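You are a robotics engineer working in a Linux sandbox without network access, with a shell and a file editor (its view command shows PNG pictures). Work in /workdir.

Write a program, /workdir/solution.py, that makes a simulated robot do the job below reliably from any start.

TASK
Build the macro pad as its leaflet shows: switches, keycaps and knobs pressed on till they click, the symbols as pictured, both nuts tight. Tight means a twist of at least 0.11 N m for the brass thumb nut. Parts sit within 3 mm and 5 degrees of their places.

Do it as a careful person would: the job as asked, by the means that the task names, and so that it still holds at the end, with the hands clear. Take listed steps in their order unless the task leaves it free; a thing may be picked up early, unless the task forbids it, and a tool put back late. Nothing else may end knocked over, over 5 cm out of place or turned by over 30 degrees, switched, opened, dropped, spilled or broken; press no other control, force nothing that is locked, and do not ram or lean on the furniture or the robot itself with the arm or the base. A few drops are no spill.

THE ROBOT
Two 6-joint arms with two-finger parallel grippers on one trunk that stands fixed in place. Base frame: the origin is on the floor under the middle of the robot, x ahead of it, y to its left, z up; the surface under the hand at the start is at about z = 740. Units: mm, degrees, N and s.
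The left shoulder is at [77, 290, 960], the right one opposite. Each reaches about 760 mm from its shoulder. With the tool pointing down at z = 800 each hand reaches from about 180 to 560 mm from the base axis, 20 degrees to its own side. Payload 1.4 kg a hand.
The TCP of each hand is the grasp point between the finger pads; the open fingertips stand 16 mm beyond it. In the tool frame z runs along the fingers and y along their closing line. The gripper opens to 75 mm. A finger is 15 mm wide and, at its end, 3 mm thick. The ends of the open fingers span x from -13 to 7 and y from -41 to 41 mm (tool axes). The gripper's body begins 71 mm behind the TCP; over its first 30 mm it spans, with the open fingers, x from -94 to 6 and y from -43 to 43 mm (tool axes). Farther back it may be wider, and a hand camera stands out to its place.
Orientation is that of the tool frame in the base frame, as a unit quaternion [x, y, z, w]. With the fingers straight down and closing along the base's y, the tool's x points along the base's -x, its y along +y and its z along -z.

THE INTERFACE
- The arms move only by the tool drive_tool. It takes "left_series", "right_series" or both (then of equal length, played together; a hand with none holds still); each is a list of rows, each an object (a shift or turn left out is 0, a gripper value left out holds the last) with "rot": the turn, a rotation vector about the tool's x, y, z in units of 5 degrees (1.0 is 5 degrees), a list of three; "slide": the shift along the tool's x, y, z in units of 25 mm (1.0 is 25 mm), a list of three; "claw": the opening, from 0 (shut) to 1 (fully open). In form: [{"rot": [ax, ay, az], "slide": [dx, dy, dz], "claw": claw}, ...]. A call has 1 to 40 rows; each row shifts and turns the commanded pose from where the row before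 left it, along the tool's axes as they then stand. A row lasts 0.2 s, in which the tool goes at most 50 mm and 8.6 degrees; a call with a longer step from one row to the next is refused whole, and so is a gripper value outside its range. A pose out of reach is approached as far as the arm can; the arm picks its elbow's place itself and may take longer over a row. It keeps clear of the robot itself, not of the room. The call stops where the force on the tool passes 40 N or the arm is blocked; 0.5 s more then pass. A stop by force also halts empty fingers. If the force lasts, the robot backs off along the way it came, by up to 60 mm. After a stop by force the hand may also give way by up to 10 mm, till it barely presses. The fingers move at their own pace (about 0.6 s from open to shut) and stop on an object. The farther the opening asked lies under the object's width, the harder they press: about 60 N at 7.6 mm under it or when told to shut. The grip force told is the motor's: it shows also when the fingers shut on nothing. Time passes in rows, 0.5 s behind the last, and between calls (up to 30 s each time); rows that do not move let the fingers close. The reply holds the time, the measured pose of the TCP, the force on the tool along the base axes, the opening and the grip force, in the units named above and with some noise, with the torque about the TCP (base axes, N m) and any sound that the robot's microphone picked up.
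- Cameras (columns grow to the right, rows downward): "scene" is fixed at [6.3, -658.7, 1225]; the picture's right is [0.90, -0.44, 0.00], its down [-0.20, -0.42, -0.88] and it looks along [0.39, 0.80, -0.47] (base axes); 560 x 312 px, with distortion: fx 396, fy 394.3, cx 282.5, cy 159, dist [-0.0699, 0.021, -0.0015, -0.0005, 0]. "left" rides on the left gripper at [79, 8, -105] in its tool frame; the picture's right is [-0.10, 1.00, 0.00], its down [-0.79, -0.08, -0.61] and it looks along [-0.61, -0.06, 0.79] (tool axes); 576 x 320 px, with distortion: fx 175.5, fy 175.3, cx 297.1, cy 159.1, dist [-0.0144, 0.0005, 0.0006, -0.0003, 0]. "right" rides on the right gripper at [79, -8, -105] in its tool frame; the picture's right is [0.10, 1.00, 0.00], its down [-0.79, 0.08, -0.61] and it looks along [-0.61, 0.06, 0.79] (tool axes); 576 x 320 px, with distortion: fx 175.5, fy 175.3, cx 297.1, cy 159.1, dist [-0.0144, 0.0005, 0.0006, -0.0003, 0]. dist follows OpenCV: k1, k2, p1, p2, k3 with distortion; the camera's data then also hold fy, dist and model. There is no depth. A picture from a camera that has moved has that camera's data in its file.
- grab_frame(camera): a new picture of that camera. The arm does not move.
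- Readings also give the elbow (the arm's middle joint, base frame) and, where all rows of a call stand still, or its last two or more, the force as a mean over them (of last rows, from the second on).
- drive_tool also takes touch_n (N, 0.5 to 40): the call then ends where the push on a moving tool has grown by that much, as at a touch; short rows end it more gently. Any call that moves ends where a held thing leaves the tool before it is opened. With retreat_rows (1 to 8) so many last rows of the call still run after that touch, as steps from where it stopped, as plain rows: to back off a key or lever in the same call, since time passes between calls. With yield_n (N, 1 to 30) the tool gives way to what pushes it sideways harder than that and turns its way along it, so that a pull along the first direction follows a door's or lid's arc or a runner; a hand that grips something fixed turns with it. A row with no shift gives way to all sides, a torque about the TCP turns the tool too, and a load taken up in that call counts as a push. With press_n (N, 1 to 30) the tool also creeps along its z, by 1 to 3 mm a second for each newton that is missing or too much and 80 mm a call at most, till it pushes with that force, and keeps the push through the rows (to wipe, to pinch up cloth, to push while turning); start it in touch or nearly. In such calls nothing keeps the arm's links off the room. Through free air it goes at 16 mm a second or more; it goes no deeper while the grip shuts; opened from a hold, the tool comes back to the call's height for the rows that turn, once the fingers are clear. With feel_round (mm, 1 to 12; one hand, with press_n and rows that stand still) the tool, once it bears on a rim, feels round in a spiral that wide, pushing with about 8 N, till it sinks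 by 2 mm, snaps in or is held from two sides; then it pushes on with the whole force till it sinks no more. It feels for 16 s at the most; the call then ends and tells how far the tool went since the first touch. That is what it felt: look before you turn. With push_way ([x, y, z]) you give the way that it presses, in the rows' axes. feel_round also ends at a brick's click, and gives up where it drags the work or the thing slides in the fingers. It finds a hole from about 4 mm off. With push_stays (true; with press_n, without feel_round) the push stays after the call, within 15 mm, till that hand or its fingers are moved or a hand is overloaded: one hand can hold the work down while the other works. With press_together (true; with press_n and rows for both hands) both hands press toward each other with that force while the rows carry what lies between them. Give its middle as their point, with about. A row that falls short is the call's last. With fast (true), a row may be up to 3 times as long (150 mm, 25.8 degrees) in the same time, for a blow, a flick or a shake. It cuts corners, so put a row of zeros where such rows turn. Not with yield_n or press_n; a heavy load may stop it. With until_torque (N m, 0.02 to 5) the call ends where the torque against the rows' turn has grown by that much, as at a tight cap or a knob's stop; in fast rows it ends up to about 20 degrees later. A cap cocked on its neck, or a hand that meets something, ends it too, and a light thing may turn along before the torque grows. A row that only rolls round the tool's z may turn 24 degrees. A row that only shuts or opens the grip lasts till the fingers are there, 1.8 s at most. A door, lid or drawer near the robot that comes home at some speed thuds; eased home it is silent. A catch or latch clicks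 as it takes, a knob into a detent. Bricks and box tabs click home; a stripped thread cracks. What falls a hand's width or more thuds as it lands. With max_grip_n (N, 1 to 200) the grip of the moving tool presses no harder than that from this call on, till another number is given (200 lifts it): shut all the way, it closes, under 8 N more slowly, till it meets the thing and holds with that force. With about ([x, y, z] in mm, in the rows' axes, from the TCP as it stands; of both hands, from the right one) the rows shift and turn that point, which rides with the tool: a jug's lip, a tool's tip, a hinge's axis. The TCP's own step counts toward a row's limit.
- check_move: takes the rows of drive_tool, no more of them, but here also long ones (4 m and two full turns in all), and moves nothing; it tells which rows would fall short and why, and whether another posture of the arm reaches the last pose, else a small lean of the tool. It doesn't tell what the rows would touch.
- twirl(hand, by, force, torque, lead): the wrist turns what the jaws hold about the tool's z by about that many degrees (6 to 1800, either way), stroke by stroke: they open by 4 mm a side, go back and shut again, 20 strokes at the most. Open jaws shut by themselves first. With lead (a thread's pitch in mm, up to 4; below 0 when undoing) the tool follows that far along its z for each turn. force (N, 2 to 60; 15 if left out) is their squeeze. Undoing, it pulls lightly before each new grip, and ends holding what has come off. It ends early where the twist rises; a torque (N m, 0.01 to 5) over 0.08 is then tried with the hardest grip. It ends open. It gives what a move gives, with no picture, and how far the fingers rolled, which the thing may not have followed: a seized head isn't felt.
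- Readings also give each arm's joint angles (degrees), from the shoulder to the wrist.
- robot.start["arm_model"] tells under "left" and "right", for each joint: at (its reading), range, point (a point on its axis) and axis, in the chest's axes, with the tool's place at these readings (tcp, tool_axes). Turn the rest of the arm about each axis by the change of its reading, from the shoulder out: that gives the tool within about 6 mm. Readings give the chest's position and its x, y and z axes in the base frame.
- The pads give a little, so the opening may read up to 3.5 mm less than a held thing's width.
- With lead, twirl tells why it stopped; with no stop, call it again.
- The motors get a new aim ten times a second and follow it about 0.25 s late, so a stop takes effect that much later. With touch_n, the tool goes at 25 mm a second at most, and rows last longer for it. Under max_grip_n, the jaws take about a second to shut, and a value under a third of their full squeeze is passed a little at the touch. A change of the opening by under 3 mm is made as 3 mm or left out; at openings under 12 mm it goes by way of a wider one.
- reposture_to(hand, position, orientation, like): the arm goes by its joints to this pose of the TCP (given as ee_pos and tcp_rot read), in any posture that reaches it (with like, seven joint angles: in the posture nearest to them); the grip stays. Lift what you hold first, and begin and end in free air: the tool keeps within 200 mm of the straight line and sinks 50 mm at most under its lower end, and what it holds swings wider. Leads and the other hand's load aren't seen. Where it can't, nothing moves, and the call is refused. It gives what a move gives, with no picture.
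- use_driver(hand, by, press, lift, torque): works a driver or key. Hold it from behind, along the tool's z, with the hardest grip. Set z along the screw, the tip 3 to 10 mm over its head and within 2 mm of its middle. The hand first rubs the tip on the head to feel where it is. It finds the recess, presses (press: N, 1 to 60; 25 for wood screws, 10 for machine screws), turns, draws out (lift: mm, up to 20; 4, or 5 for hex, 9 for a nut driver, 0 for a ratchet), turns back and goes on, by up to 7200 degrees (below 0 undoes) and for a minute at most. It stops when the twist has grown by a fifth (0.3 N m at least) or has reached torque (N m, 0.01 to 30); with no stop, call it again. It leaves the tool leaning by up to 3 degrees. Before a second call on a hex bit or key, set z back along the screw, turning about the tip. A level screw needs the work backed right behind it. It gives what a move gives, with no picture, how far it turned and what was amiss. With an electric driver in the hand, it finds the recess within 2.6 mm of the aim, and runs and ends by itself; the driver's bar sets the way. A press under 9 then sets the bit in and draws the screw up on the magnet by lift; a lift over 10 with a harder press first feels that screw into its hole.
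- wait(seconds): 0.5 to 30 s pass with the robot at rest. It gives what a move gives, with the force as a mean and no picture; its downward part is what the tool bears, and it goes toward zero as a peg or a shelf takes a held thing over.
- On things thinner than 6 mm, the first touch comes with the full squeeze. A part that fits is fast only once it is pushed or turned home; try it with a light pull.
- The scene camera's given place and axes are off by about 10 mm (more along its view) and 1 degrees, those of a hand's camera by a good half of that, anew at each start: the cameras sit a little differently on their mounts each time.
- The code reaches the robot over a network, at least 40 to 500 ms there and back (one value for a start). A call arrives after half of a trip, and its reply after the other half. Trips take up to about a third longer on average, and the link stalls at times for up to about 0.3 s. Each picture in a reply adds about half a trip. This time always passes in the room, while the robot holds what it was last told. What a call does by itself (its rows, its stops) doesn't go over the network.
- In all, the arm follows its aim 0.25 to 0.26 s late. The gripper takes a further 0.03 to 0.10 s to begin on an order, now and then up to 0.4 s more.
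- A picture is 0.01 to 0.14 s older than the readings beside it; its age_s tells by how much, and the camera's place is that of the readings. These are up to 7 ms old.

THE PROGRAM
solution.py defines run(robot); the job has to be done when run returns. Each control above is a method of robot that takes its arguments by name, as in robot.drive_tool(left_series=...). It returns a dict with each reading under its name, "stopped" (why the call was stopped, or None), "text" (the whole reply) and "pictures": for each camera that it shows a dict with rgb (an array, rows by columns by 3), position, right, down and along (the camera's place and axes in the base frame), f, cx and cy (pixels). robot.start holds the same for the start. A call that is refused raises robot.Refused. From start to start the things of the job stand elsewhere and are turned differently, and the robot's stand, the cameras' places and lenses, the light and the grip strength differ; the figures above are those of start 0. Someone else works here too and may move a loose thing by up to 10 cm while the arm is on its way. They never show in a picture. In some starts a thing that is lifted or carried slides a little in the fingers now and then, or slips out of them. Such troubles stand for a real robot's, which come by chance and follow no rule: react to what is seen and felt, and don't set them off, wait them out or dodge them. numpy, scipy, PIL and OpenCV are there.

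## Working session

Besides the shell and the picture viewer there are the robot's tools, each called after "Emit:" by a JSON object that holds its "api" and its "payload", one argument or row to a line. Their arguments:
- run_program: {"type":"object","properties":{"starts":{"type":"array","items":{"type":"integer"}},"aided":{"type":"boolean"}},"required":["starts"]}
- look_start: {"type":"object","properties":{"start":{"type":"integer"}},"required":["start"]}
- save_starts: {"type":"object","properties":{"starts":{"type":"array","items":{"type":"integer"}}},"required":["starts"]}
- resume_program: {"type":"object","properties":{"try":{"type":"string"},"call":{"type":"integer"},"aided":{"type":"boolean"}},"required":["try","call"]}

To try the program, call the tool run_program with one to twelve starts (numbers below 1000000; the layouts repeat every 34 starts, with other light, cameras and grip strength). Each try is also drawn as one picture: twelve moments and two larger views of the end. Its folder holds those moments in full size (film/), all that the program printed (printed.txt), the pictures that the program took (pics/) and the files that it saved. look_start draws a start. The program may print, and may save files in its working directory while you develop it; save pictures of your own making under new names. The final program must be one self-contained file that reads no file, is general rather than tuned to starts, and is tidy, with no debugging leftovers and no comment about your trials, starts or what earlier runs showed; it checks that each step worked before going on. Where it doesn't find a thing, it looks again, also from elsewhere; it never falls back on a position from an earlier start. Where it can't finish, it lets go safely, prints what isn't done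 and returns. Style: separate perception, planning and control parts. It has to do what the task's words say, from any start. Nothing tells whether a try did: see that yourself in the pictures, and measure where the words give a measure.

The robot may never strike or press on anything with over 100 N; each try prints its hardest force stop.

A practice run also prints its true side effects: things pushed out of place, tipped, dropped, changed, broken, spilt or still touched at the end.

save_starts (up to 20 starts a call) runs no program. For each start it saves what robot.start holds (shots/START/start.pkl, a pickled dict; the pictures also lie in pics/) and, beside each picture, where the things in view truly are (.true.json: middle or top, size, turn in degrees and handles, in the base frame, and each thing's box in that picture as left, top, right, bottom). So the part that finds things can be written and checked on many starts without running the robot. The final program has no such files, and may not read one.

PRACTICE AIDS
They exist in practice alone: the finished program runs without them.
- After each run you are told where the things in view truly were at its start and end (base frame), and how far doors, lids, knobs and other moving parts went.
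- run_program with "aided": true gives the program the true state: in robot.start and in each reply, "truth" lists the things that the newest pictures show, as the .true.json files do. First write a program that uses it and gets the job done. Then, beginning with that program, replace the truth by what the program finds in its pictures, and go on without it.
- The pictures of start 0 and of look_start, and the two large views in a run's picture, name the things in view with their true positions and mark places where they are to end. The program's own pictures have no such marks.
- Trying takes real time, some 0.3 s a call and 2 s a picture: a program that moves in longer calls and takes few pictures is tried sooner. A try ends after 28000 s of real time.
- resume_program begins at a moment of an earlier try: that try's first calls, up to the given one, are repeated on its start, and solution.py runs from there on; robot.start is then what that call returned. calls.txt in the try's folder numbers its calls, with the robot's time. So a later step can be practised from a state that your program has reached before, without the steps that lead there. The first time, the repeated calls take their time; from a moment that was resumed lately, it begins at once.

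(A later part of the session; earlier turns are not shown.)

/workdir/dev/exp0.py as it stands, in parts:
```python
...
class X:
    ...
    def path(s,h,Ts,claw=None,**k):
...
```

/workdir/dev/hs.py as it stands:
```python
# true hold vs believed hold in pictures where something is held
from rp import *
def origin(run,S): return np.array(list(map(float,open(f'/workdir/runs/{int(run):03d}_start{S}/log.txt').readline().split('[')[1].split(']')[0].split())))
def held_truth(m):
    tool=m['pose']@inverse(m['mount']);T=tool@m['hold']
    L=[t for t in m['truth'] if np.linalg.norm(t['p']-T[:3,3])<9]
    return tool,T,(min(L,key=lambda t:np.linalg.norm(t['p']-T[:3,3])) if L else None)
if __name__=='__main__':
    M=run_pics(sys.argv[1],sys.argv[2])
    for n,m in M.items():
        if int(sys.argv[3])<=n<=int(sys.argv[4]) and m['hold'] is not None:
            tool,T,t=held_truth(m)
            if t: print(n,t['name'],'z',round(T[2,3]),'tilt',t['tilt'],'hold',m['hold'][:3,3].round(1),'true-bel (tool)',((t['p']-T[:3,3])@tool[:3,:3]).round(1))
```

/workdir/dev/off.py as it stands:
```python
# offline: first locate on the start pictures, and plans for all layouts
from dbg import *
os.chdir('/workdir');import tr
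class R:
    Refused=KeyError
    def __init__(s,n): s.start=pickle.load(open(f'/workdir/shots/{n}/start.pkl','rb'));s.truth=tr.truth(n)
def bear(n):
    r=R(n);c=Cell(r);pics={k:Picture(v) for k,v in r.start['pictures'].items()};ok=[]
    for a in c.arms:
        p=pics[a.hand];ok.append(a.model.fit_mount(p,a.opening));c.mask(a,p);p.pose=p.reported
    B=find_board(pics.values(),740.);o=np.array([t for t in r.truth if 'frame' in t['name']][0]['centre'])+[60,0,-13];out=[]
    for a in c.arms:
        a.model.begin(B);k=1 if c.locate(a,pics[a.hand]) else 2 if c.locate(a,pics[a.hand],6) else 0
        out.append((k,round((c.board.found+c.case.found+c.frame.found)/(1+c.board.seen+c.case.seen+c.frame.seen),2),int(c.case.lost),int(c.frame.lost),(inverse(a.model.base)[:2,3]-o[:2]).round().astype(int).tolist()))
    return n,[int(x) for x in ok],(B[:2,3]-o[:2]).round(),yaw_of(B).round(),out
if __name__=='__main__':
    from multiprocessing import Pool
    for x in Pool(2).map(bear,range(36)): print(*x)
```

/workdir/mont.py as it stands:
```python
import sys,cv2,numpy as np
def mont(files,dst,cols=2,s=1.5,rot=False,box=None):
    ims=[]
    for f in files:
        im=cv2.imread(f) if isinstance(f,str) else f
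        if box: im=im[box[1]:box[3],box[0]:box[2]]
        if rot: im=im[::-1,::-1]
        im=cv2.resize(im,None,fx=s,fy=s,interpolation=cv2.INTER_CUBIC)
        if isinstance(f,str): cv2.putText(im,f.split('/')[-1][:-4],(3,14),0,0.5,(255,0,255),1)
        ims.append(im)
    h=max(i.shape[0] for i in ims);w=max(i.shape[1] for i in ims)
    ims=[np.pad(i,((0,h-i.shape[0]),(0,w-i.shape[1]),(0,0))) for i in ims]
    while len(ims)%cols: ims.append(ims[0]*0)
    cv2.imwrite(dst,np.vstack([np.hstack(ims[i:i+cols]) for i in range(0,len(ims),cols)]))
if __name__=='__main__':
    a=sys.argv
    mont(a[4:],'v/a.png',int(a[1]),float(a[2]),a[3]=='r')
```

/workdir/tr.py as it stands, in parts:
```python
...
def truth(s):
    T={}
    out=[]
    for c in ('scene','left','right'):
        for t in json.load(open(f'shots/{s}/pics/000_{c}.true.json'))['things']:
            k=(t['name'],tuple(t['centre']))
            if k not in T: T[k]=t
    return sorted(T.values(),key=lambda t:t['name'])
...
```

```bash
cd /workdir; cat src/f_survey.py; cat dev/lib.py dev/dbg.py dev/ed.py
```

```text
# =============================================================================
# Perception: what lies on the table
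# =============================================================================
class TopView:
    """A grid over the table on which pictures are laid, to find spots that differ from all round them."""
    CELL = 2.5

    def __init__(self, ground):
        x, y = np.arange(-280, 360, self.CELL), np.arange(-500, 501, self.CELL)
        xy = np.stack(np.meshgrid(x, y, indexing="ij"), -1)
        self.points = np.dstack([xy, ground(xy) + 7])
        self.on_board = (np.abs(xy) < BOARD).all(-1)
        self.by_board = ~self.on_board & (np.abs(xy) < BOARD + 70).all(-1)
        self.grain = np.where((np.abs(xy) < MAT - 8).all(-1)[..., None], (0.25, 0.1, 0.16), (0.45, 0.13, 0.22))
        self.weight, self.contrast, self.foreign = np.zeros((3, *xy.shape[:2]))

    def _visible(self, picture, uv, solids):
        own = picture.hidden.copy()
        for T, half in solids:
            for piece in pieces(T, half):
                if picture.local(piece)[:, 2].min() > 10:
                    picture.hide(piece)
        visible, picture.hidden = picture.shows(uv), own
        return visible

    def add(self, picture, solids):
        """Lays in one picture; what the known solids cover in it is left out."""
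        uv, ray = picture.project(self.points), picture.eye - self.points
        far = np.linalg.norm(ray, axis=-1)
        valid = (picture.local(self.points)[..., 2] > 50) & (far < 480) & (ray[..., 2] > 0.42 * far)
        valid &= self._visible(picture, uv, solids)
        red, green, blue = np.moveaxis(np.log(picture.sample(np.clip(uv, -9, 999)) + 12), -1, 0)
        colours = np.dstack([(red + green + blue) / 3, red - green - 0.45 * (red - blue), red - blue])
        usual = np.zeros(valid.shape, bool)
        for area in (self.on_board, self.by_board):
            if (valid & area).sum() > 200:
                odd = (colours - np.median(colours[valid & area], 0)) / (0.9, 0.13, 0.2)
                usual |= (np.linalg.norm(odd, axis=-1) < 1) & (self.on_board | (area is self.by_board))
        contrast, sides = np.full(valid.shape, 3.0), np.zeros(valid.shape)
        for way in np.array([(1, 0), (-1, 0), (0, 1), (0, -1)]):
            gap = np.max([np.where(np.roll(valid, k * way, (0, 1)), np.linalg.norm(
                (colours - np.roll(colours, k * way, (0, 1))) / self.grain, axis=-1), -1) for k in (9, 14)], 0)
            contrast, sides = np.minimum(contrast, np.where(gap < 0, 3, gap)), sides + (gap >= 0)
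        weight = valid * (sides >= 3) * (300 / far) ** 2 * ray[..., 2] / far
        self.weight += weight
        self.contrast += weight * contrast
        self.foreign += weight * ~usual

    def spots(self, least=0.6):
        """The places that stand out, the clearest first; wide areas that are neither mat nor wood are left out."""
        def disc(radius):
            return cv2.getStructuringElement(cv2.MORPH_ELLIPSE, (2 * round(radius / self.CELL) + 1,) * 2)

        foreign = ((self.foreign >= 0.5 * self.weight) & ~self.on_board).astype(np.uint8)
        foreign = cv2.erode(cv2.morphologyEx(foreign, cv2.MORPH_CLOSE, disc(5)), disc(28))
        score = cv2.GaussianBlur(self.contrast, (0, 0), 1.6) / (cv2.GaussianBlur(self.weight, (0, 0), 1.6) + 0.3)
        self.score = score * (1 - cv2.dilate(foreign & (self.weight > 0), disc(45)))
        peaks = (score == cv2.dilate(score, disc(9))) & (self.score > least)
        order = np.argsort(-score[peaks])
        return list(zip(score[peaks][order], self.points[peaks][order]))


def pieces(T, half, longest=45.0):
    """The corners of a box, cut into pieces short enough for the lens to keep their edges straight."""
    cuts = [np.linspace(-size, size, int(size / longest) + 2) for size in half]
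    return [apply(T, corners((cuts[0][i], cuts[1][j], cuts[2][k]), (cuts[0][i + 1], cuts[1][j + 1], cuts[2][k + 1])))
            for i, j, k in np.ndindex(*[len(cut) - 1 for cut in cuts])]


def find_slab(pictures, level, evidence, template, middle, yaws, reach):
    """Finds a large flat thing. `evidence` turns a picture's colours at this level into numbers, and `template`
    tells what they should be at points in the thing's own frame. Returns the pose that suits them best."""
    cell, size = 4.0, 85
    steps = np.arange(-size - round(reach / cell), size + round(reach / cell) + 1) * cell
    points = np.dstack([*np.meshgrid(middle[0] + steps, middle[1] + steps, indexing="ij"),
                        np.full((len(steps),) * 2, level)])
    total = np.zeros(points.shape[:2], np.float32)
    for picture in pictures:
        uv = picture.project(points)
        valid = picture.shows(uv) & (picture.local(points)[..., 2] > 50)
        if valid.any():
            total[valid] += evidence(picture, picture.sample(np.clip(uv, -9, 999))[valid])
    local = np.dstack(np.meshgrid(*[np.arange(-size, size + 1) * cell] * 2, indexing="ij"))
    scores = np.array([cv2.matchTemplate(total, template(local @ rot_z(yaw)[:2, :2]).astype(np.float32), cv2.TM_CCORR)
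                       for yaw in yaws])
    best, i, j = np.unravel_index(scores.argmax(), scores.shape)
    return pose(rot_z(yaws[best]), points[i + size, j + size])


def inside(points, half, middle=(0, 0)):
    return (np.abs(points[..., :2] - middle) < half).all(-1)


def find_board(pictures, table_z):
    """The board's pose in the base frame, roughly: a cool mat on warm wood, with the orange frame on it."""
    def warmth(picture, colours):
        value = np.log((colours[:, 0] + 6) / (colours[:, 2] + 6))
        return np.clip(value - np.quantile(value, 0.7), -0.45, 0.8) + 0.2

    def template(points):
        return (inside(points, BOARD + 36) - 2.0 * inside(points, MAT)) + 3 * inside(points, PLATE, (FRAME_X, 0))

    T = find_slab(pictures, table_z + 8 - TABLE_Z, warmth, template, (440, 0), np.arange(-20, 21, 2.0), 220)
    return raised(T, -8)


def find_frame(pictures, last):
    """The wooden frame's pose from its colour, near the last one."""
    def orange(picture, colours):
        return np.clip(shades(colours, mat_colour(picture))[:, 0], 0.3, 0.6) - 0.35

    def template(points):
        return 2.0 * inside(points, PLATE) - inside(points, PLATE + 14) - 2 * inside(points, WINDOW, (0, WINDOW_Y))

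    yaws = yaw_of(last) + np.arange(-180, 180, 3.0)
    return raised(find_slab(pictures, last[2, 3] + FRAME_HEIGHT, orange, template, last[:2, 3], yaws, 160), -FRAME_HEIGHT)


def find_case(pictures, last):
    """The bare case's pose from its darkness, near the last one."""
    def dark(picture, colours):
        return np.clip(-shades(colours, mat_colour(picture))[:, 2], 0.1, 0.5) - 0.2

    def template(points):
        return 2.0 * inside(points, PLATE) - inside(points, PLATE + 14)

    yaws = yaw_of(last) + np.arange(-60, 61, 2.0)
    return raised(find_slab(pictures, last[2, 3] - 6, dark, template, last[:2, 3], yaws, 120), 6)


def find_leaflet(pictures):
    """The leaflet's foot and yaw, from the edges where its pale paper meets the warm wood."""
    width = LEAFLET[0]
    border = np.array([(0, y, 0, 0, 0, -1) for y in np.linspace(10 - width, width - 10, 24)]
                      + [(0, side * width, z, 0, side, 0) for side in (-1, 1) for z in np.linspace(10, 90, 9)])
    grid = np.array(np.meshgrid(range(-9, 10), range(-9, 10), np.arange(-5, 6) * 0.35)).reshape(3, -1).T
    best = np.array([BOARD[0] + 110, 0, 0])
    for step in (9, 2):
        trials = best + step * grid
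        axes = Rotation.from_euler("ZY", np.c_[trials[:, 2], 0 * trials[:, 2] + LEAFLET_LEAN], degrees=True).as_matrix()
        feet = np.c_[trials[:, :2], 0 * trials[:, 2] + TABLE_Z][:, None]
        inner, outer = ((border[:, :3] + side * (1 + step) * border[:, 3:]) @ axes.transpose(0, 2, 1) + feet
                        for side in (-1, 1))
        score = np.zeros(len(trials))
        for picture in pictures:
            warmth = cv2.GaussianBlur(np.log((picture.rgb[..., 0] + 6) / (picture.rgb[..., 2] + 6)), (0, 0), 1)
            a, b = picture.project(inner), picture.project(outer)
            change = picture.sample(np.clip(b, -9, 999), warmth) - picture.sample(np.clip(a, -9, 999), warmth)
            score += (np.clip(change, -0.1, 0.3) * picture.shows(a) * picture.shows(b)).sum(1)
        best = trials[score.argmax()]
    return best[:2], best[2]
import os;os.environ["OPENBLAS_NUM_THREADS"]="1"
import glob,pickle,sys,time,json,os
sys.path.insert(0,'/workdir')
from mont import mont
for _f in sorted(glob.glob('/workdir/src/[a-z]_*.py')): exec(compile(open(_f).read(),_f,'exec'))
cv2.setNumThreads(1)
np.set_printoptions(suppress=True,precision=2,linewidth=170)
def draw_edges(pic,bodies,s=2):
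    im=cv2.resize(pic.rgb[...,::-1].astype(np.uint8),None,fx=s,fy=s,interpolation=cv2.INTER_CUBIC)
    for b in bodies:
        e=b.edges;X=apply(b.pose,e[:,:3]);v=(pic.eye-X)@b.pose[:3,:3]
        k=np.where(e[:,15]==0,(v*e[:,6:9]).sum(1)*(v*e[:,9:12]).sum(1)<0,True)&(pic.local(X)[:,2]>10)
        for (u,v),kind in zip((pic.project(X[k])+.5)*s-.5,e[k,15]):
            if 0<=u<im.shape[1]-1 and 0<=v<im.shape[0]-1: im[int(round(v)),int(round(u))]=(255,0,255) if kind<2 else (0,255,0)
    return im
def log(*w): pass
import lib,traceback
from lib import *
class Counter:
    def __init__(s,robot,n=0): s.r=robot;s.n=n;s.start=robot.start;s.Refused=robot.Refused
    def __getattr__(s,k):
        if k.startswith('__'): raise AttributeError(k)
        def f(**a): s.n+=1;return getattr(s.r,k)(**a)
        return f
def notes(r): return [l for l in r['text'].split('\n') if l and not l.startswith(('left_','right_','chest','truth','clock')) and 'joints allow' not in l]
def a2(x,d=1): return '['+' '.join(f'{v:.{d}f}' for v in np.ravel(x))+']'
class Log:
    def __init__(s,robot,job,origin):
        s.robot,s.job,s.origin=robot,job,origin;s.F=open('log.txt','a');s.truth=[];s.P=open('pics.pk','ab');s.t0=time.time();s.last=None;s.clock=0
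        snap=Cell.snap
        def snap2(c,arm):
            p=snap(c,arm);p.n=robot.n;p.truth=s.truth;p.meta=dict(n=robot.n,hand=arm.hand,opening=arm.opening,hold=arm.hold if arm.held else None,mount=arm.model.mount,K=p.K,dist=p.dist);s.flush();s.last=p;return p
        Cell.snap=snap2
    def flush(s):
        p=s.last
        if p is not None: pickle.dump(dict(p.meta,pose=p.pose,truth=p.truth,case=s.job.cell.case.pose,frame=s.job.cell.frame.pose,located=getattr(p,'located',None)),s.P);s.P.flush();s.last=None
    def near(s,xyz,names=('switch','nut','keycap','knob','frame')):
        L=[t for t in s.truth if any(k in t['name'] for k in names)]
        if not L: return ''
        t=min(L,key=lambda t:np.linalg.norm(t['p']-xyz))
        return f"<{t['name'].replace('key switch','sw').replace('brass thumb ','').replace('encoder ','').replace(' keycap','')} {a2(t['p'],0)} y{t['yaw']:.0f} t{t['tilt']}>" if np.linalg.norm(t['p']-xyz)<30 else '<->'
    def fmt(s,x):
        if isinstance(x,(bool,np.bool_)): return str(int(x))
        if isinstance(x,(float,np.floating)): return f'{x:.2f}' if abs(x)<10 else f'{x:.1f}' if abs(x)<100 else f'{x:.0f}'
        if isinstance(x,np.ndarray):
            if x.shape==(4,4): return f'{a2(x[:3,3])}y{yaw_of(x):.0f}t{tilt_of(x):.0f}'
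            if x.shape==(6,): return a2(x[:3])+a2(np.degrees(x[3:]) if np.abs(x[3:]).max()<.3 else x[3:])
            return a2(x,2 if np.abs(x).max(initial=0)<.5 else 1)
        if isinstance(x,Picture): return f'#{x.n}'+('' if getattr(x,'located',1) else '!')
        if isinstance(x,Part): return f'{x.kind.name} {s.fmt(x.pose)}'
        if isinstance(x,Grip): return f'({x.arm.hand} y{x.yaw:.0f} l{x.lean:.0f} o{x.opening:.0f} sq{int(x.square)} c{x.cost:.1f})'
        if isinstance(x,(list,tuple)): return '('+' '.join(s.fmt(v) for v in x)+')'
        return str(x)
    def __call__(s,tag,*w):
        more=''
        if tag=='reply':
            s.clock=w[1]['clock'];w=notes(w[1])
            if not w: return
        elif tag=='frame':
            s.truth=[dict(t,p=np.array(t['centre'])-s.origin) for t in w[1].get('truth',[])] if s.origin is not None else [];return
        elif tag=='locate':
            if w[0] and all(f>=.45*n or n<40 for f,n in w[1]) and np.abs(w[2][:3]).max()<2.5: return
        elif tag=='spots': w=[(round(a,1),b[:2].astype(int).tolist()) for a,b in w[0]][:24]
        elif tag in('inspect','hover'): more=s.near(w[4][:3,3])
        elif tag in('peck','pressed','gauge','top','seen','stroke','closed','put','framed','deeper'):
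            a=[a for a in s.job.cell.arms if not a.parked][0];more=s.near(apply(a.tool,(1.5,0,13 if tag!='seen' else 30)))+' case'+a2(s.job.cell.case.pose[:2,3])+f'{yaw_of(s.job.cell.case.pose):.1f}'
        elif tag=='DONE': more=f'clock {s.clock:.0f} real {time.time()-s.t0:.0f} cpu {time.process_time():.0f}'
        print(s.robot.n,tag,*[s.fmt(x) for x in w],more,flush=True,file=s.F)
def attach(job,robot):
    for o in [job,job.cell]+job.cell.arms: o.robot=robot
def play(robot,select=None,prepare=None,resume=None,go_on=True,limit=2600):
    S=int(os.getcwd().split('start')[-1].split('_')[0]) if 'start' in os.getcwd() else -1
    if resume:
        n,job,steps,origin=pickle.load(open(resume,'rb'));robot=Counter(robot,n);attach(job,robot)
    else:
        robot=Counter(robot);job=Job(robot);steps=job.steps();fr=[t for t in robot.start.get('truth',[]) if 'frame' in t['name']]
        origin=np.array(fr[0]['centre'])+[60,0,-13] if fr else None
    L=lib.log=Log(robot,job,origin);L('origin',origin);failed=[]
    if select: steps=select(S,steps,job)
    if prepare: prepare(S,job,L)
    while steps and robot.n<limit:
        attach(job,None);P,job.scout.pictures=job.scout.pictures,[]
        pickle.dump((robot.n,job,steps,origin),open(f'{robot.n:04d}.ck','wb'));attach(job,robot);job.scout.pictures=P
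        name,step=steps.pop(0)
        try: ok=job.persist(step)
        except Exception as e:
            print(repr(e));L('CRASH',''.join(traceback.format_exc().splitlines(True)[-12:]));failed.append(name);break
        L('DONE' if ok else 'FAILED',name)
        if not ok:
            failed.append(name)
            if not go_on or len(failed)>1: break
    job.persist(job.withdraw);L.flush();print('failed',failed,'left',len(steps),'calls',robot.n)
def flip_all(job):
    job.refresh();P=[p for p in job.cell.loose() if not p.upright]
    if not P: return True
    job.move_one_of(P);return False
def sub(f,old,new,count=1):
    import glob
    p=glob.glob(f'/workdir/src/{f}_*.py')[0];s=open(p).read()
    assert s.count(old)>=1,(f,old[:60]);assert count==0 or s.count(old)==count,(f,s.count(old),old[:60])
    open(p,'w').write(s.replace(old,new))
def between(f,a,b,new):
    import glob
    p=glob.glob(f'/workdir/src/{f}_*.py')[0];s=open(p).read();assert s.count(a)==1,(s.count(a),a)
    i=s.index(a);j=s.index(b,i+1) if b else len(s);open(p,'w').write(s[:i]+new+s[j:])
```

```bash
cd /workdir/dev; cat dry.py; echo ------; cat hs2.py; echo -----; cat rp.py; echo ----; cat ../tr.py; ls ../runs | tail -12; ls ../shots | wc -l
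```

```text
from off import *
def dry(n):
    r=R(n);j=Job(r);c=j.cell;o=np.array([t for t in r.truth if 'frame' in t['name']][0]['centre'])+[60,0,-13];out=[];t0=time.process_time()
    for a in c.arms: a.model.begin(pose(p=o))
    c.leaflet.stand((220,0),0)
    for t in r.truth:
        k=[k for k in KINDS if k.name in t['name']]
        if k:
            p=np.array(t['centre'])-o;Rm=rot_z(t['yaw'])@rot_x(t['tilt']);T=resting(k[0],Rm,p);T[2,3]=max(T[2,3],p[2]);c.parts.append(Part([(500,k[0],T)]))
    def move(part,grip,tool):
        T=tool@grip.hold;rest=min(part.kind.rests,key=lambda r:abs(r-tilt_of(T))-6*(r==0));Rm=T[:3,:3]
        if tilt_of(T)%180>.1: Rm=turn(unit(np.cross(UP,Rm[:,2])),np.radians(rest-tilt_of(T)))@Rm
        out.append(f'm{tilt_of(part.pose):.0f}>{tilt_of(T):.0f}');part.pose=resting(part.kind,Rm,T[:3,3])
    j.move=move;j.free_hands=lambda:None;j.scout.search=lambda *a:None
    Handling.take=lambda s,p,g:setattr(s.arm,'held',p);Cell.use=lambda s,a:None
    def fit(s):
        m=s.arm.margin(Fitting.goal(s,0)) if 0 else 0
        s.part.seat=s.seat;s.arm.held=None;c.update_case()
    Fitting.fit=fit
    def drag(s,y,target,yaw,lean):
        stud,pivot=apply(c.case.pose,[(0,y,0),(0,-y,0)]);along=unit(target-pivot)*np.sign(y);c.case.pose=pose(np.c_[np.cross(along,UP),along,UP],target-y*along);out.append(f'd{lean:.0f}')
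    Dragging.drag=drag
    def on(s): c.framed=True;c.update_case()
    Framing.put_on=on;Tightening.tighten=lambda s:None
    def lg(tag,*w):
        if tag=='plan fit': out.append(f'{w[0].kind.name[0]}{w[2]:.0f}')
        if tag=='TROUBLE': out.append('!'+str(w[0])[:9].replace(' ',''));j.failures+=4
        if tag=='plan frame': out.append(f'F{w[0]:.0f}')
        if tag=='plan stroke': out.append(f'S{w[1]:.0f}/{w[2]-w[3]:.0f}')
    lib.log=lg;lib.print=lambda *a:None
    for name,step in j.steps()[2:]:
        if not j.persist(step): out.append('XX'+name.replace(' ','')[:7])
    return f'{n} x{o[0]+55:.0f} {len(c.parts)} '+' '.join(out)+f' t{time.process_time()-t0:.0f}'
if __name__=='__main__':
    from multiprocessing import Pool
    for x in Pool(2).imap(dry,list(map(int,sys.argv[1:]))): print(x,flush=True)
------
from hs import *
import re
def nums(s): return np.array(list(map(float,re.findall(r'-?\d+\.?\d*',s))))
rows=[]
for run,S in [a.split(':') for a in sys.argv[1:]]:
    M=run_pics(run,S);L=open(f'/workdir/runs/{int(run):03d}_start{S}/log.txt').read().splitlines()
    for i,l in enumerate(L):
        if ' plan fit ' in l:
            kind=l.split('plan fit ')[1].split(' [')[0];lean=int(re.search(r' l(-?\d+)',l).group(1));hand=l.split('(')[1][0]
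            J=[]
            for x in L[i+1:]:
                if ' plan ' in x or 'TROUBLE' in x or 'DONE' in x: break
                J.append(x)
            c=[x for x in J if ' closed ' in x];g=[int(x.split()[0]) for x in J if ' gauge ' in x];p=[int(x.split()[0]) for x in J if ' peck ' in x]
            if not c or not p: continue
            n0=int(c[0].split()[0]);B=re.findall(r'\[([^\]]*)\]',c[0]);after,wanted=nums(B[2]),nums(B[3]);miss=nums(B[0])
            def tr(ns):
                v=[];t=0
                for n in ns:
                    tool,T,x=held_truth(M[n])
                    if x: v.append((x['p']-tool[:3,3])@tool[:3,:3]);t=x['tilt']
                return (np.mean(v,0) if v else np.full(3,np.nan)),t
            ns=[n for n in M if n0<n<=p[0] and M[n]['hold'] is not None]
            true,tilt=tr(ns[1:]);a=np.radians(lean);h=np.array([np.cos(a),0,-np.sin(a)]);v=np.array([np.sin(a),0,np.cos(a)])
            pre=M[g[0]]['hold'][:3,3];post=M[p[0]]['hold'][:3,3]
            f=lambda d:'%4.1f %4.1f'%(d@h,d@v)
            rows.append((lean,f'{S:>2} {n0:4d} {kind[:6]:6} {hand} l{lean:2d} tilt{tilt} | read move {f(after-wanted)} | true-wanted {f(true-wanted)} | pre err {f(pre-true)} | post err {f(post-true)} y {-true[1]:4.1f}| pecks {len(p)}'))
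for r in sorted(rows): print(r[1])
-----
from lib import *
def run_pics(run,S):
    d=glob.glob(f'/workdir/runs/{int(run):03d}_start{S}*')[0];M=[]
    with open(d+'/pics.pk','rb') as f:
        while 1:
            try: M.append(pickle.load(f))
            except EOFError: break
    F=sorted([f for f in glob.glob(d+'/pics/*.png') if not os.path.basename(f).startswith('000_')],key=lambda f:int(os.path.basename(f).split('_')[0]))
    F=F[len(F)-len(M):] if len(F)>=len(M) else F
    return {m['n']:dict(m,file=f) for m,f in zip(M,F)}
def pic(m):
    p=Picture.__new__(Picture);p.rgb=cv2.imread(m['file'])[...,::-1].astype(np.float32);p.height,p.width=p.rgb.shape[:2];p.K,p.dist=m['K'],m['dist'];p.hidden=np.zeros((p.height,p.width),np.uint8)
    p.pose=m['mount']
    for h in hand_hulls(m['opening']): p.hide(h)
    p.scenery=scenery(m['case'],m.get('frame',pose(p=(FRAME_X,0,RAIL_HEIGHT))));p.pose=m['pose'];p.n=m['n'];p.located=m['located'];assert m['hand'] in m['file'];return p
def crop(p,P,mm=17,size=150,label=''):
    uv=p.project(P);r=mm*p.K[0,0]/p.local(P)[2]
    u,v=np.meshgrid(np.linspace(-r,r,size)+uv[0],np.linspace(-r,r,size)+uv[1])
    im=cv2.remap(p.rgb.astype(np.uint8),u.astype(np.float32),v.astype(np.float32),cv2.INTER_CUBIC)[::-1,::-1,::-1].copy()
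    im=np.clip(im*min(2.5,110/np.median(p.rgb)),0,255).astype(np.uint8)
    cv2.putText(im,label or str(p.n),(2,10),0,0.35,(255,0,255),1);return im
def tip(m): return apply(m['pose']@inverse(m['mount']),(1.5,0,13))
if __name__=='__main__':
    # rp.py run start mode n...   mode: f (full, edges) | t (tip crop) | x,y,z (crop at a point)
    a=sys.argv;M=run_pics(a[1],a[2]);ims=[]
    N=[]
    for w in a[4:]: N+=[n for n in M if int(w.split('-')[0])<=n<=int(w.split('-')[-1])]
    for n in N:
        m=M[n];p=pic(m)
        if a[3]=='f':
            im=draw_edges(p,[Body(case_edges(),m['case']),Body(board_edges())],1)[::-1,::-1].copy();cv2.putText(im,str(n),(2,12),0,.45,(255,0,255),1);ims.append(im)
        elif a[3][0]=='t': ims.append(crop(p,tip(m),float(a[3][1:] or 30),200))
        else:
            v=list(map(float,a[3].split(',')));ims.append(crop(p,np.array(v[:3]),(v+[25])[3],200))
    mont(ims,'/workdir/v/a.png',2 if a[3]=='f' else min(6,len(ims)),1)
----
import json,sys,glob
def truth(s):
    T={}
    out=[]
    for c in ('scene','left','right'):
        for t in json.load(open(f'shots/{s}/pics/000_{c}.true.json'))['things']:
            k=(t['name'],tuple(t['centre']))
            if k not in T: T[k]=t
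    return sorted(T.values(),key=lambda t:t['name'])
if __name__=='__main__':
    for s in sys.argv[1:]:
        print('--',s)
        print('; '.join(f"{t['name'].replace('keycap','K').replace('key switch','SW').replace('brass thumb ','').replace('encoder ','').replace('macro pad ','').replace('wooden top ','')} {[int(x) for x in t['centre']]} y{int(t['yaw'])}"+(f" T{t['tilt']}" if t['tilt'] else '') for t in truth(s)))
035_start17
035_start26
035_start29
035_start4
035_start6
035_start8
036_start0
036_start15
036_start19
036_start22
036_start29
036_start4
36
```

```bash
cd /workdir; cat runs/036_start19/log.txt | cut -c1-220 | head -150
```

```text
0 origin [475.0 -70.0 752.0] 
0 locate 1 ((291 294) (210 234) (244 265)) [-36.5 -0.1 3.5][-0.2 -3.2 5.5] 
0 locate 1 ((332 341) (121 145) (229 265)) [-6.5 7.3 1.6][-0.3 -1.2 0.1] 
3 locate 1 ((345 361) (194 237) (242 266)) [-6.5 -4.7 -3.3][-0.3 1.0 0.4] 
5 locate 1 ((281 292) (172 181) (219 263)) [-3.7 0.9 -0.7][0.7 -0.2 0.2] 
10 locate 1 ((320 336) (221 240) (234 272)) [-2.8 0.3 -0.6][0.6 0.3 0.0] 
20 DONE finding the board clock 42 real 34 cpu 3
58 spots (2.70 (35 157)) (2.70 (152 -340)) (2.70 (-90 -362)) (2.40 (22 322)) (2.40 (-35 -292)) (2.30 (-117 -192)) (1.90 (140 -250)) (1.80 (-35 217)) (1.80 (-100 240)) (1.70 (-42 205)) (1.70 (147 62)) (1.50 (-155 125)) (1
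64 inspect [7.5 -50.0 7.0] 3 662 knob [-0.5 -44.8 8.6]y0t0 (#60 #62 #64) <knob [-1 -45 8] y-135 t0>
70 inspect [-137.5 10.0 -5.0] 3 764 switch [-139.7 10.2 -3.3]y65t0 (#66 #68 #70) <sw [-140 10 -4] y-25 t0>
74 inspect [-155.0 125.0 -5.0] 3 869 switch [-156.7 125.1 -3.0]y31t0 (#66 #72 #74) <sw [-157 125 -4] y31 t0>
81 inspect [-100.0 240.0 7.0] 3 769 switch [-103.7 234.0 8.8]y77t0 (#76 #78 #81) <sw [-104 234 8] y-12 t0>
85 inspect [-42.5 205.0 7.0] 3 892 switch [-37.8 212.1 8.5]y59t0 (#78 #83 #85) <sw [-38 212 8] y-121 t0>
91 inspect [35.0 157.5 7.0] 3 550 nut [34.3 159.0 7.1]y0t0 (#87 #89 #91) <nut [34 159 7] y-13 t0>
97 inspect [155.0 217.5 -5.0] 3 () () [155.0 217.5 -4.0]y0t0 (#93 #95 #97) <->
103 locate 1 ((197 247) (272 283) (119 178)) [-4.5 1.1 -1.9][0.3 0.8 0.0] 
103 inspect [167.5 212.5 -5.0] 3 () () [167.5 212.5 -4.0]y0t0 (#99 #101 #103) <->
109 inspect [22.5 322.5 -5.0] 3 500 nut [24.1 321.7 -4.9]y0t0 (#105 #107 #109) <nut [24 322 -5] y90 t0>
116 inspect [-117.5 -192.5 7.0] 3 676 green keycap [-117.9 -191.8 6.7]y-102t0 (#112 #114 #116) <green [-118 -192 6] y-101 t0>
122 inspect [-35.0 -292.5 7.0] 3 677 red keycap [-33.7 -294.9 6.9]y139t0 (#118 #120 #122) <red [-34 -295 6] y139 t0>
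126 inspect [-90.0 -362.5 -5.0] 3 562 blue keycap [-90.1 -360.9 -4.9]y32t0 (#120 #124 #126) <blue [-90 -361 -6] y32 t0>
133 inspect [152.5 -340.0 -5.0] 3 534 yellow keycap [155.2 -340.0 -5.5]y174t0 (#128 #130 #133) <yellow [155 -341 -6] y173 t0>
137 inspect [140.0 -250.0 -5.0] 3 2135 knob [131.9 -254.8 -3.4]y0t0 (#130 #135 #137) <knob [132 -255 -4] y-92 t0>
137 inspect [-12.5 -45.0 7.0] 3 654 knob [-0.3 -44.7 8.7]y0t0 (#62 #60 #64) <knob [-1 -45 8] y-135 t0>
137 spots (1.80 (147 62)) (1.30 (207 237)) (1.20 (227 232)) (0.80 (-90 130)) (0.80 (-92 -50)) (0.70 (25 -62)) (0.70 (42 165)) 
141 inspect [-90.0 130.0 7.0] 3 () () [-90.0 130.0 8.0]y0t0 (#85 #139 #141) <->
145 inspect [-92.5 -50.0 7.0] 3 () () [-92.5 -50.0 8.0]y0t0 (#66 #143 #145) <->
149 inspect [25.0 -62.5 7.0] 3 () () [25.0 -62.5 8.0]y0t0 (#60 #147 #149) <->
149 inspect [42.5 165.0 7.0] 3 550 nut [34.3 159.0 7.1]y0t0 (#89 #87 #91) <nut [34 159 7] y-13 t0>
187 spots (1.50 (147 62)) (1.50 (207 237)) (1.30 (225 232)) (0.70 (-25 -302)) 
194 inspect [-25.0 -302.5 -5.0] 3 626 red keycap [-33.8 -294.9 6.6]y139t0 (#189 #191 #194) <red [-34 -295 6] y139 t0>
231 spots (1.70 (147 67)) (1.40 (207 237)) (1.40 (-40 125)) (1.30 (225 232)) (0.80 (52 -135)) (0.70 (-25 -302)) (0.60 (-57 -135)) (0.60 (-127 -200)) (0.50 (22 -125)) (0.50 (20 152)) (0.50 (-17 -42)) (0.50 (15 -47)) (0.50
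235 inspect [-40.0 125.0 7.0] 3 () () [-40.0 125.0 24.0]y0t0 (#231 #233 #235) <->
239 inspect [52.5 -135.0 7.0] 3 () () [52.5 -135.0 8.0]y0t0 (#199 #237 #239) <->
241 inspect [-57.5 -135.0 7.0] 3 174 knob [-61.3 -143.1 12.8]y-84t82 (#217 #237 #241) <->
241 surplus knob [-61.3 -143.1 12.8]y-84t82 () 
245 locate 1 ((207 211) (2 6) (57 128)) [0.2 -0.5 0.1][-0.1 0.0 -0.1] 
245 inspect [-127.5 -200.0 -5.0] 3 762 green keycap [-117.8 -191.9 6.7]y-101t0 (#215 #243 #245) <green [-118 -192 6] y-101 t0>
247 inspect [22.5 -125.0 7.0] 3 () () [22.5 -125.0 8.0]y0t0 (#237 #239 #247) <->
249 inspect [15.0 -47.5 7.0] 3 1445 knob [-1.0 -44.7 8.6]y0t0 (#221 #203 #249) <knob [-1 -45 8] y-135 t0>
253 inspect [-17.5 -42.5 7.0] 3 1645 knob [-1.0 -44.3 8.8]y0t0 (#221 #251 #253) <knob [-1 -45 8] y-135 t0>
253 inspect [-15.0 -57.5 7.0] 3 1270 knob [-1.1 -45.3 8.6]y0t0 (#221 #249 #203) <knob [-1 -45 8] y-135 t0>
256 inspect [20.0 152.5 7.0] 3 684 nut [34.3 159.3 7.1]y0t0 (#235 #211 #256) <nut [34 159 7] y-13 t0>
258 inspect [20.0 125.0 7.0] 3 () () [20.0 125.0 8.0]y0t0 (#209 #213 #258) <->
258 inspect [22.5 0.0 7.0] 3 () () [22.5 0.0 8.0]y0t0 (#203 #251 #223) <->
258 inspect [25.0 -102.5 7.0] 3 () () [25.0 -102.5 8.0]y0t0 (#247 #217 #237) <->
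261 inspect [22.5 -65.0 7.0] 3 () () [22.5 -65.0 8.0]y0t0 (#219 #203 #261) <->
261 inspect [22.5 35.0 7.0] 3 () () [22.5 35.0 8.0]y0t0 (#251 #205 #207) <->
265 inspect [-95.0 130.0 7.0] 3 () () [-95.0 130.0 8.0]y0t0 (#231 #263 #265) <->
268 locate 1 ((184 197) (5 7) (5 46)) [-0.3 -1.1 0.0][0.1 0.1 -0.2] 
272 inspect [-115.0 300.0 -5.0] 3 () () [-115.0 300.0 -4.0]y0t0 (#268 #270 #272) <->
278 inspect [72.5 277.5 10.5] 3 () () [72.5 277.5 11.5]y0t0 (#274 #276 #278) <->
281 locate 1 ((73 76) (0 0) (0 0)) [-1.2 -0.8 -3.0][0.1 0.4 -0.1] 
285 inspect [122.5 -277.5 -5.0] 3 () () [122.5 -277.5 -4.0]y0t0 (#281 #283 #285) <knob [132 -255 -4] y-92 t0>
285 inspect [-50.0 -302.5 -5.0] 3 634 red keycap [-33.8 -295.0 6.6]y139t0 (#191 #194 #189) <red [-34 -295 6] y139 t0>
289 inspect [-110.0 -302.5 -5.0] 3 () () [-110.0 -302.5 -4.0]y0t0 (#194 #287 #289) <->
289 inspect [-87.5 -302.5 -5.0] 3 () () [-87.5 -302.5 -4.0]y0t0 (#191 #289 #194) <->
289 stock (switch [-139.7 10.2 -3.3]y65t0 switch [-156.7 125.1 -3.0]y31t0 switch [-103.7 234.0 8.8]y77t0 switch [-37.8 212.1 8.5]y59t0 nut [24.1 321.7 -4.9]y0t0 green keycap [-117.9 -191.8 6.7]y-102t0 red keycap [-33.7 -
289 DONE finding the parts clock 1159 real 1002 cpu 437
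289 plan move knob [-1.0 -44.7 8.6]y0t0 (right y-75 l0 o32 sq1 c0.0) [0.4 -173.6 21.6]y-105t180 
291 hover 177 180 180 0.37 [-1.1 -44.5 8.6]y0t0 [-1.1 -44.5 8.6]y0t0 #291 <knob [-1 -45 8] y-135 t0>
307 closed 20.7 21.7 [0.6 0.6 -0.1][0.1 -0.3 0.0] [2.5 0.0 13.3] wanted [1.5 0.0 13.0] <knob [-1 -45 8] y-135 t0> case[55.0 0.2]0.0
309    held 374 -0.69 
311    held 865 -0.10 
315 put [-0.8 -174.4 8.9]y150t0 [0.7 -1.0 -0.3][-0.2 0.0 -0.1] <knob [2 -174 14] y16 t0> case[55.0 0.2]0.0
317 plan drag 1 [17.0 -117.8 20.0] 0.00 right -75.0 0.00 
320 locate 1 ((91 93) (45 104) (70 83)) [0.6 -1.1 -0.0][-0.1 -0.1 -0.1] 
325 pull 2.00 [-2.7 1.2 0.0] [-2.6 0.1 0.1] [2.7 -1.2 -0.3][-0.1 0.6 -0.2] 
326 pull 3.20 [-2.6 1.4 0.0] [8.1 0.9 0.5] [2.6 -1.4 -0.6][-0.2 0.8 -0.2] 
327 pull 3.20 [-13.6 1.5 0.0] [7.0 1.1 0.4] [13.5 -1.5 -0.3][-0.0 -1.2 -0.3] 
328 pull 3.20 [-18.2 1.2 0.0] [8.9 1.8 0.0] [18.2 -1.2 -0.5][-0.3 0.0 0.1] 
329 pull 4.40 [-18.9 1.6 0.0] [8.8 0.9 -0.1] [18.9 -1.6 -1.1][-0.5 0.9 0.2] 
330 pull 4.40 [-32.8 2.9 0.0] [-1.3 0.4 -1.4] [32.7 -2.9 -0.4][-0.1 -1.7 -0.3] 
331 pull 4.40 [-39.0 0.3 0.0] [9.1 2.1 0.8] [39.0 -0.3 -0.4][-0.1 -0.8 0.1] 
335 plan drag 0 [17.0 116.0 19.9] 1.43 left -45.0 20.0 
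345 pull 3.20 [-1.9 -0.8 -0.0] [-1.9 1.2 -0.9] [1.9 0.8 0.1][0.3 0.4 0.2] 
346 pull 4.40 [-3.0 1.0 -0.0] [8.8 -3.0 1.2] [3.0 -1.0 -0.0][0.3 0.3 0.0] 
347 pull 4.40 [-7.4 1.9 -0.0] [5.5 -1.7 0.0] [7.3 -1.9 0.2][0.4 -0.4 0.1] 
348 pull 4.40 [-10.4 2.4 0.0] [8.9 -3.2 0.9] [10.4 -2.4 -0.0][0.4 -0.3 0.1] 
349 pull 4.40 [-14.5 2.8 0.0] [9.6 -1.8 0.9] [14.5 -2.8 -0.2][0.3 -0.5 0.1] 
350 pull 4.40 [-20.3 3.4 -0.0] [3.3 0.8 -0.1] [20.3 -3.4 0.1][0.1 -0.7 0.1] 
351 pull 4.40 [-24.7 3.5 0.0] [8.6 -0.7 0.7] [24.7 -3.5 -0.2][0.3 -0.4 0.0] 
352 pull 4.40 [-27.6 3.2 0.0] [13.3 -3.0 -0.1] [27.6 -3.2 -0.8][0.6 -0.0 -0.1] 
353 pull 4.40 [-30.6 3.4 0.0] [7.7 0.5 0.8] [30.6 -3.4 -0.3][0.3 -0.2 -0.2] 
354 pull 5.60 [-32.5 3.0 0.0] [8.6 -0.3 -0.6] [32.5 -3.0 -0.5][0.4 -0.1 -0.1] 
355 pull 5.60 [-38.3 2.6 0.0] [6.8 1.6 -0.2] [38.2 -2.6 -0.4][0.2 -0.9 -0.1] 
359 DONE drawing the case nearer clock 1274 real 1069 cpu 442
359 plan fit switch [-139.7 10.2 -3.3]y65t0 (left y-25 l20 o25 sq1 c0.0) 2.31 0.00 
361 hover 595 583 589 0.28 [-139.2 10.5 -3.3]y64t0 [-138.2 10.0 -4.5]y64t0 #361 <sw [-140 10 -4] y-25 t0>
385 closed 14.4 14.6 [-0.8 -0.7 -0.5][-0.1 0.3 0.1] [5.2 0.0 14.7] wanted [4.3 0.0 13.9] <sw [-140 10 -4] y-25 t0> case[19.3 1.7]0.1
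387    held 488 -0.17 
389    held 636 -0.03 
394    held 473 0.09 
394 gauge [-15.0 0.0] [-0.0 -0.6 0.1] 3.40 [5.0 0.0 14.8] #394 <sw [4 83 28] y-1 t0> case[19.8 1.7]0.1
396    held 481 0.09 
396 gauge [-15.0 0.0] [-0.9 0.3 0.1] 5.00 [4.9 0.0 14.9] #396 <sw [3 84 28] y-1 t0> case[19.8 1.6]0.1
400 peck [0.00 0.00] [1.3 -2.5 -0.1] 3.60 0 #400 <sw [20 81 28] y-1 t0> case[19.7 1.7]0.1
402 peck [0.00 0.00] [1.6 -2.0 -0.2] 5.20 0 #402 <sw [20 82 28] y-1 t0> case[19.7 1.8]0.1
404 peck [0.00 0.00] [-1.4 1.0 -0.2] 5.50 0 #404 <sw [17 85 28] y-1 t0> case[19.6 1.7]0.1
406 peck [0.00 0.00] [-1.3 2.4 -0.2] 3.00 0 #406 <sw [17 86 28] y-1 t1> case[19.6 1.7]0.1
408 peck [0.1 -0.6] [-1.5 1.3 -0.2] 2.80 0 #408 <sw [17 84 28] y-1 t0> case[19.7 1.7]0.1
410 peck [0.4 0.6] [1.4 -1.1 -0.3] 3.40 0 #410 <sw [20 83 28] y-1 t1> case[19.7 1.8]0.1
412 peck [-0.8 -0.1] [2.8 -1.4 -0.2] 3.30 0 #412 <sw [21 82 28] y-1 t0> case[19.6 1.7]0.1
414 peck [0.8 -0.5] [-3.0 1.7 -0.4] -0.80 0 #414 <sw [17 85 28] y-1 t0> case[19.6 1.7]0.1
416 peck [-0.3 1.0] [0.5 -1.4 -1.9] 1.30 0 #416 <sw [19 83 27] y-1 t1> case[19.6 1.7]0.1
417 reply heard: snap 
418    held 256 0.09 
418 pressed 1 5.90 0.09 #418 <sw [19 84 22] y-1 t0> case[19.6 1.8]0.2
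421    height 199 216 [0.2 -0.1 -5.7] [19.9 83.7 21.9]y0t0 #421 
421 seen -5.65 1 <sw [19 84 22] y-1 t0> case[19.5 1.7]0.2
421 DONE switch 1 clock 1352 real 1132 cpu 449
421 plan fit switch [-156.7 125.1 -3.0]y31t0 (right y121 l20 o25 sq1 c0.0) 2.30 90.0 
424 hover 631 630 637 2.18 [-156.8 124.9 -3.0]y31t0 [-157.2 125.5 -3.8]y31t0 #424 <sw [-157 125 -4] y31 t0>
435 closed 14.4 14.6 [-0.3 -0.8 -0.6][-0.2 0.1 0.2] [4.5 0.0 14.0] wanted [4.3 -0.0 13.9] <sw [-157 125 -4] y31 t0> case[19.5 1.8]0.2
437    held 588 -0.14 
439    held 222 0.11 
444    held 182 0.44 
444 gauge [-15.0 0.0] [3.1 -0.4 0.3] 5.20 [4.2 0.0 14.5] #444 <sw [7 64 28] y0 t0> case[19.1 1.7]0.3
446    held 172 0.09 
446 gauge [-15.0 0.0] [2.4 0.4 0.0] 6.60 [4.1 0.0 14.5] #446 <sw [6 64 28] y1 t0> case[19.1 1.6]0.4
450 peck [0.00 0.00] [-2.4 0.8 -0.0] 4.10 0 #450 <sw [16 64 28] y1 t0> case[19.2 1.6]0.4
452 peck [0.00 0.00] [-3.1 1.0 -0.0] 3.30 0 #452 <sw [16 65 28] y1 t0> case[19.2 1.6]0.4
454 peck [0.00 0.00] [-1.7 0.1 -0.1] 2.90 0 #454 <sw [17 64 28] y1 t1> case[19.3 1.5]0.4
456 peck [0.00 0.00] [1.4 -0.4 -0.0] 4.60 0 #456 <sw [20 63 28] y1 t0> case[19.2 1.5]0.4
458 peck [0.1 -0.6] [1.7 -0.3 -0.1] 6.50 0 #458 <sw [20 63 28] y0 t0> case[19.2 1.5]0.4
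460 peck [0.4 0.6] [-0.5 0.2 -4.5] 2.30 0 #460 <sw [19 64 24] y1 t0> case[19.3 1.5]0.4
462    held 33.0 0.37 
462 pressed 0 4.46 0.00 #462 <sw [19 64 24] y1 t0> case[19.2 1.5]0.4
465    height 398 416 [-0.2 0.2 -4.3] [18.6 65.6 22.8]y-1t0 #465 
465 seen -4.29 0 <sw [19 64 23] y0 t0> case[19.3 1.4]0.4
468 top [0.1 0.9 0.9] <sw [19 64 23] y0 t0> case[19.3 1.4]0.4
469 reply heard: snap 
471    height 578 600 [0.2 0.0 -5.2] [19.0 65.5 21.6]y1t0 #471 
471 seen -5.22 1 <sw [19 84 22] y-1 t0> case[19.3 1.4]0.4
471 DONE switch 2 clock 1426 real 1183 cpu 455
471 plan fit switch [-103.7 234.0 8.8]y77t0 (right y77 l30 o25 sq1 c0.0) 3.26 90.0 
473 hover 391 384 402 0.74 [-104.0 233.9 8.8]y77t0 [-103.8 235.1 7.9]y77t0 #473 <sw [-104 234 8] y-12 t0>
495 closed 14.4 14.6 [-0.5 -0.0 0.2][0.1 -0.1 -0.4] [5.1 0.0 14.0] wanted [4.5 0.0 13.9] <sw [-104 234 8] y-12 t0> case[19.3 1.4]0.4
497    held 528 -1.54 
499    held 232 0.13 
504    held 51.9 1.60 
504 gauge [-15.0 0.0] [-0.3 -0.4 1.0] 4.00 [4.4 0.0 14.1] #504 <sw [3 45 28] y0 t3> case[19.2 1.4]0.3
506    held 62.9 1.85 
506 gauge [-15.0 0.0] [-0.15 0.42 0.03] 4.30 [2.8 0.0 15.0] #506 <sw [4 46 28] y1 t2> case[19.2 1.4]0.3
510 peck [0.00 0.00] [2.4 0.4 0.0] 4.00 0 #510 <sw [21 44 28] y0 t2> case[19.2 1.5]0.2
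512 peck [0.00 0.00] [0.6 1.0 -1.4] 1.50 0 #512 <sw [19 45 27] y0 t2> case[19.2 1.5]0.2
514 peck [0.00 0.00] [0.0 1.3 -3.5] 2.20 0 #514 <sw [19 45 25] y0 t2> case[19.2 1.6]0.2
516    held -50.9 1.02 
516 pressed 0 3.55 0.00 #516 <sw [19 45 25] y0 t2> case[19.1 1.7]0.2
519    height 339 305 [0.1 0.1 -4.3] [19.1 48.5 26.0]y1t37 #519 
```

```bash
cd /workdir/dev; cat off.py; cd ..; python - <<'E'
import sys
sys.path.insert(0,'.')
from tr import truth
import numpy as np
for s in range(34):
    T=truth(s);fr=[t for t in T if 'frame' in t['name']][0];o=np.array(fr['centre'])+[60,0,-13]
    oth=[t for t in T if not any(k in t['name'] for k in('switch','nut','keycap','knob','frame','case'))]
    P=np.array([t['centre'] for t in T if any(k in t['name'] for k in('switch','nut','keycap','knob'))])
    print(s,o.round(),'parts',len(P),'world x',(P[:,0].min()-o[0]).round(),(P[:,0].max()-o[0]).round(),'y',(P[:,1].min()-o[1]).round(),(P[:,1].max()-o[1]).round(),'| base max r',np.hypot(P[:,0]-77,np.abs(P[:,1])-290).max().round(),[(t['name'][:14],(np.array(t['centre'])-o)[:2].round().astype(int).tolist()) for t in oth])
E
```

```text
# offline: first locate on the start pictures, and plans for all layouts
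from dbg import *
os.chdir('/workdir');import tr
class R:
    Refused=KeyError
    def __init__(s,n): s.start=pickle.load(open(f'/workdir/shots/{n}/start.pkl','rb'));s.truth=tr.truth(n)
def bear(n):
    r=R(n);c=Cell(r);pics={k:Picture(v) for k,v in r.start['pictures'].items()};ok=[]
    for a in c.arms:
        p=pics[a.hand];ok.append(a.model.fit_mount(p,a.opening));c.mask(a,p);p.pose=p.reported
    B=find_board(pics.values(),740.);o=np.array([t for t in r.truth if 'frame' in t['name']][0]['centre'])+[60,0,-13];out=[]
    for a in c.arms:
        a.model.begin(B);k=1 if c.locate(a,pics[a.hand]) else 2 if c.locate(a,pics[a.hand],6) else 0
        out.append((k,round((c.board.found+c.case.found+c.frame.found)/(1+c.board.seen+c.case.seen+c.frame.seen),2),int(c.case.lost),int(c.frame.lost),(inverse(a.model.base)[:2,3]-o[:2]).round().astype(int).tolist()))
    return n,[int(x) for x in ok],(B[:2,3]-o[:2]).round(),yaw_of(B).round(),out
if __name__=='__main__':
    from multiprocessing import Pool
    for x in Pool(2).map(bear,range(36)): print(*x)
0 [425.  30. 752.] parts 14 world x -138.0 152.0 y -293.0 338.0 | base max r 569.0 [('macro pad boar', [0, 0])]
1 [425. -70. 752.] parts 14 world x -149.0 199.0 y -330.0 353.0 | base max r 556.0 [('macro pad boar', [0, 0])]
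2 [ 425. -120.  752.] parts 14 world x -160.0 203.0 y -327.0 297.0 | base max r 558.0 [('macro pad boar', [0, 0])]
3 [475.  30. 752.] parts 14 world x -169.0 153.0 y -311.0 318.0 | base max r 612.0 [('macro pad boar', [0, 0])]
4 [475. -20. 752.] parts 14 world x -160.0 207.0 y -338.0 318.0 | base max r 605.0 [('macro pad boar', [0, 0])]
5 [375.  80. 752.] parts 14 world x -164.0 251.0 y -348.0 349.0 | base max r 563.0 [('macro pad boar', [0, 0])]
6 [375. -20. 752.] parts 14 world x -157.0 200.0 y -358.0 370.0 | base max r 515.0 [('macro pad boar', [0, 0])]
7 [425. -20. 752.] parts 14 world x -150.0 189.0 y -366.0 364.0 | base max r 551.0 [('macro pad boar', [0, 0])]
8 [425. -70. 752.] parts 14 world x -141.0 172.0 y -346.0 334.0 | base max r 557.0 [('macro pad boar', [0, 0])]
9 [425. -20. 752.] parts 14 world x -163.0 171.0 y -328.0 361.0 | base max r 558.0 [('macro pad boar', [0, 0])]
10 [475.  30. 752.] parts 14 world x -162.0 127.0 y -361.0 331.0 | base max r 579.0 [('macro pad boar', [0, 0])]
11 [375.  30. 752.] parts 14 world x -169.0 194.0 y -305.0 335.0 | base max r 531.0 [('macro pad boar', [0, 0])]
12 [375.  30. 752.] parts 14 world x -147.0 183.0 y -287.0 338.0 | base max r 518.0 [('macro pad boar', [0, 0])]
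13 [425.  30. 752.] parts 14 world x -161.0 174.0 y -298.0 352.0 | base max r 586.0 [('macro pad boar', [0, 0])]
14 [425. -70. 752.] parts 14 world x -164.0 185.0 y -260.0 290.0 | base max r 569.0 [('macro pad boar', [0, 0])]
15 [375.  80. 752.] parts 14 world x -139.0 249.0 y -251.0 359.0 | base max r 560.0 [('macro pad boar', [0, 0])]
16 [425. -70. 752.] parts 14 world x -139.0 173.0 y -360.0 374.0 | base max r 547.0 [('macro pad boar', [0, 0])]
17 [375. -20. 752.] parts 14 world x -163.0 181.0 y -327.0 333.0 | base max r 560.0 [('macro pad boar', [0, 0])]
18 [525. -20. 752.] parts 14 world x -145.0 176.0 y -329.0 349.0 | base max r 647.0 []
19 [475. -70. 752.] parts 14 world x -157.0 163.0 y -361.0 322.0 | base max r 612.0 [('macro pad boar', [0, 0])]
20 [375.  30. 752.] parts 14 world x -153.0 165.0 y -355.0 339.0 | base max r 500.0 [('macro pad boar', [0, 0])]
21 [475.  80. 752.] parts 14 world x -170.0 176.0 y -336.0 361.0 | base max r 610.0 [('macro pad boar', [0, 0])]
22 [425.  30. 752.] parts 14 world x -158.0 235.0 y -354.0 348.0 | base max r 585.0 [('macro pad boar', [0, 0])]
23 [425.  30. 752.] parts 14 world x -157.0 152.0 y -321.0 323.0 | base max r 542.0 [('macro pad boar', [0, 0])]
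24 [475. -70. 752.] parts 14 world x -134.0 158.0 y -353.0 351.0 | base max r 588.0 [('macro pad boar', [0, 0])]
25 [475.  30. 752.] parts 14 world x -165.0 164.0 y -311.0 337.0 | base max r 604.0 [('macro pad boar', [0, 0])]
26 [425. -70. 752.] parts 14 world x -159.0 151.0 y -331.0 340.0 | base max r 516.0 [('macro pad boar', [0, 0])]
27 [475.  80. 752.] parts 14 world x -164.0 163.0 y -327.0 296.0 | base max r 603.0 [('macro pad boar', [0, 0])]
28 [475. 130. 752.] parts 14 world x -164.0 169.0 y -334.0 266.0 | base max r 601.0 [('macro pad boar', [0, 0])]
29 [375. -20. 752.] parts 14 world x -167.0 177.0 y -336.0 355.0 | base max r 528.0 []
30 [375. -20. 752.] parts 14 world x -146.0 171.0 y -292.0 336.0 | base max r 517.0 [('macro pad boar', [0, 0])]
31 [375.  30. 752.] parts 14 world x -131.0 201.0 y -345.0 367.0 | base max r 549.0 [('macro pad boar', [0, 0])]
32 [375. -20. 752.] parts 14 world x -146.0 166.0 y -319.0 338.0 | base max r 513.0 [('macro pad boar', [0, 0])]
33 [425. -20. 752.] parts 14 world x -164.0 214.0 y -366.0 358.0 | base max r 570.0 [('macro pad boar', [0, 0])]
```

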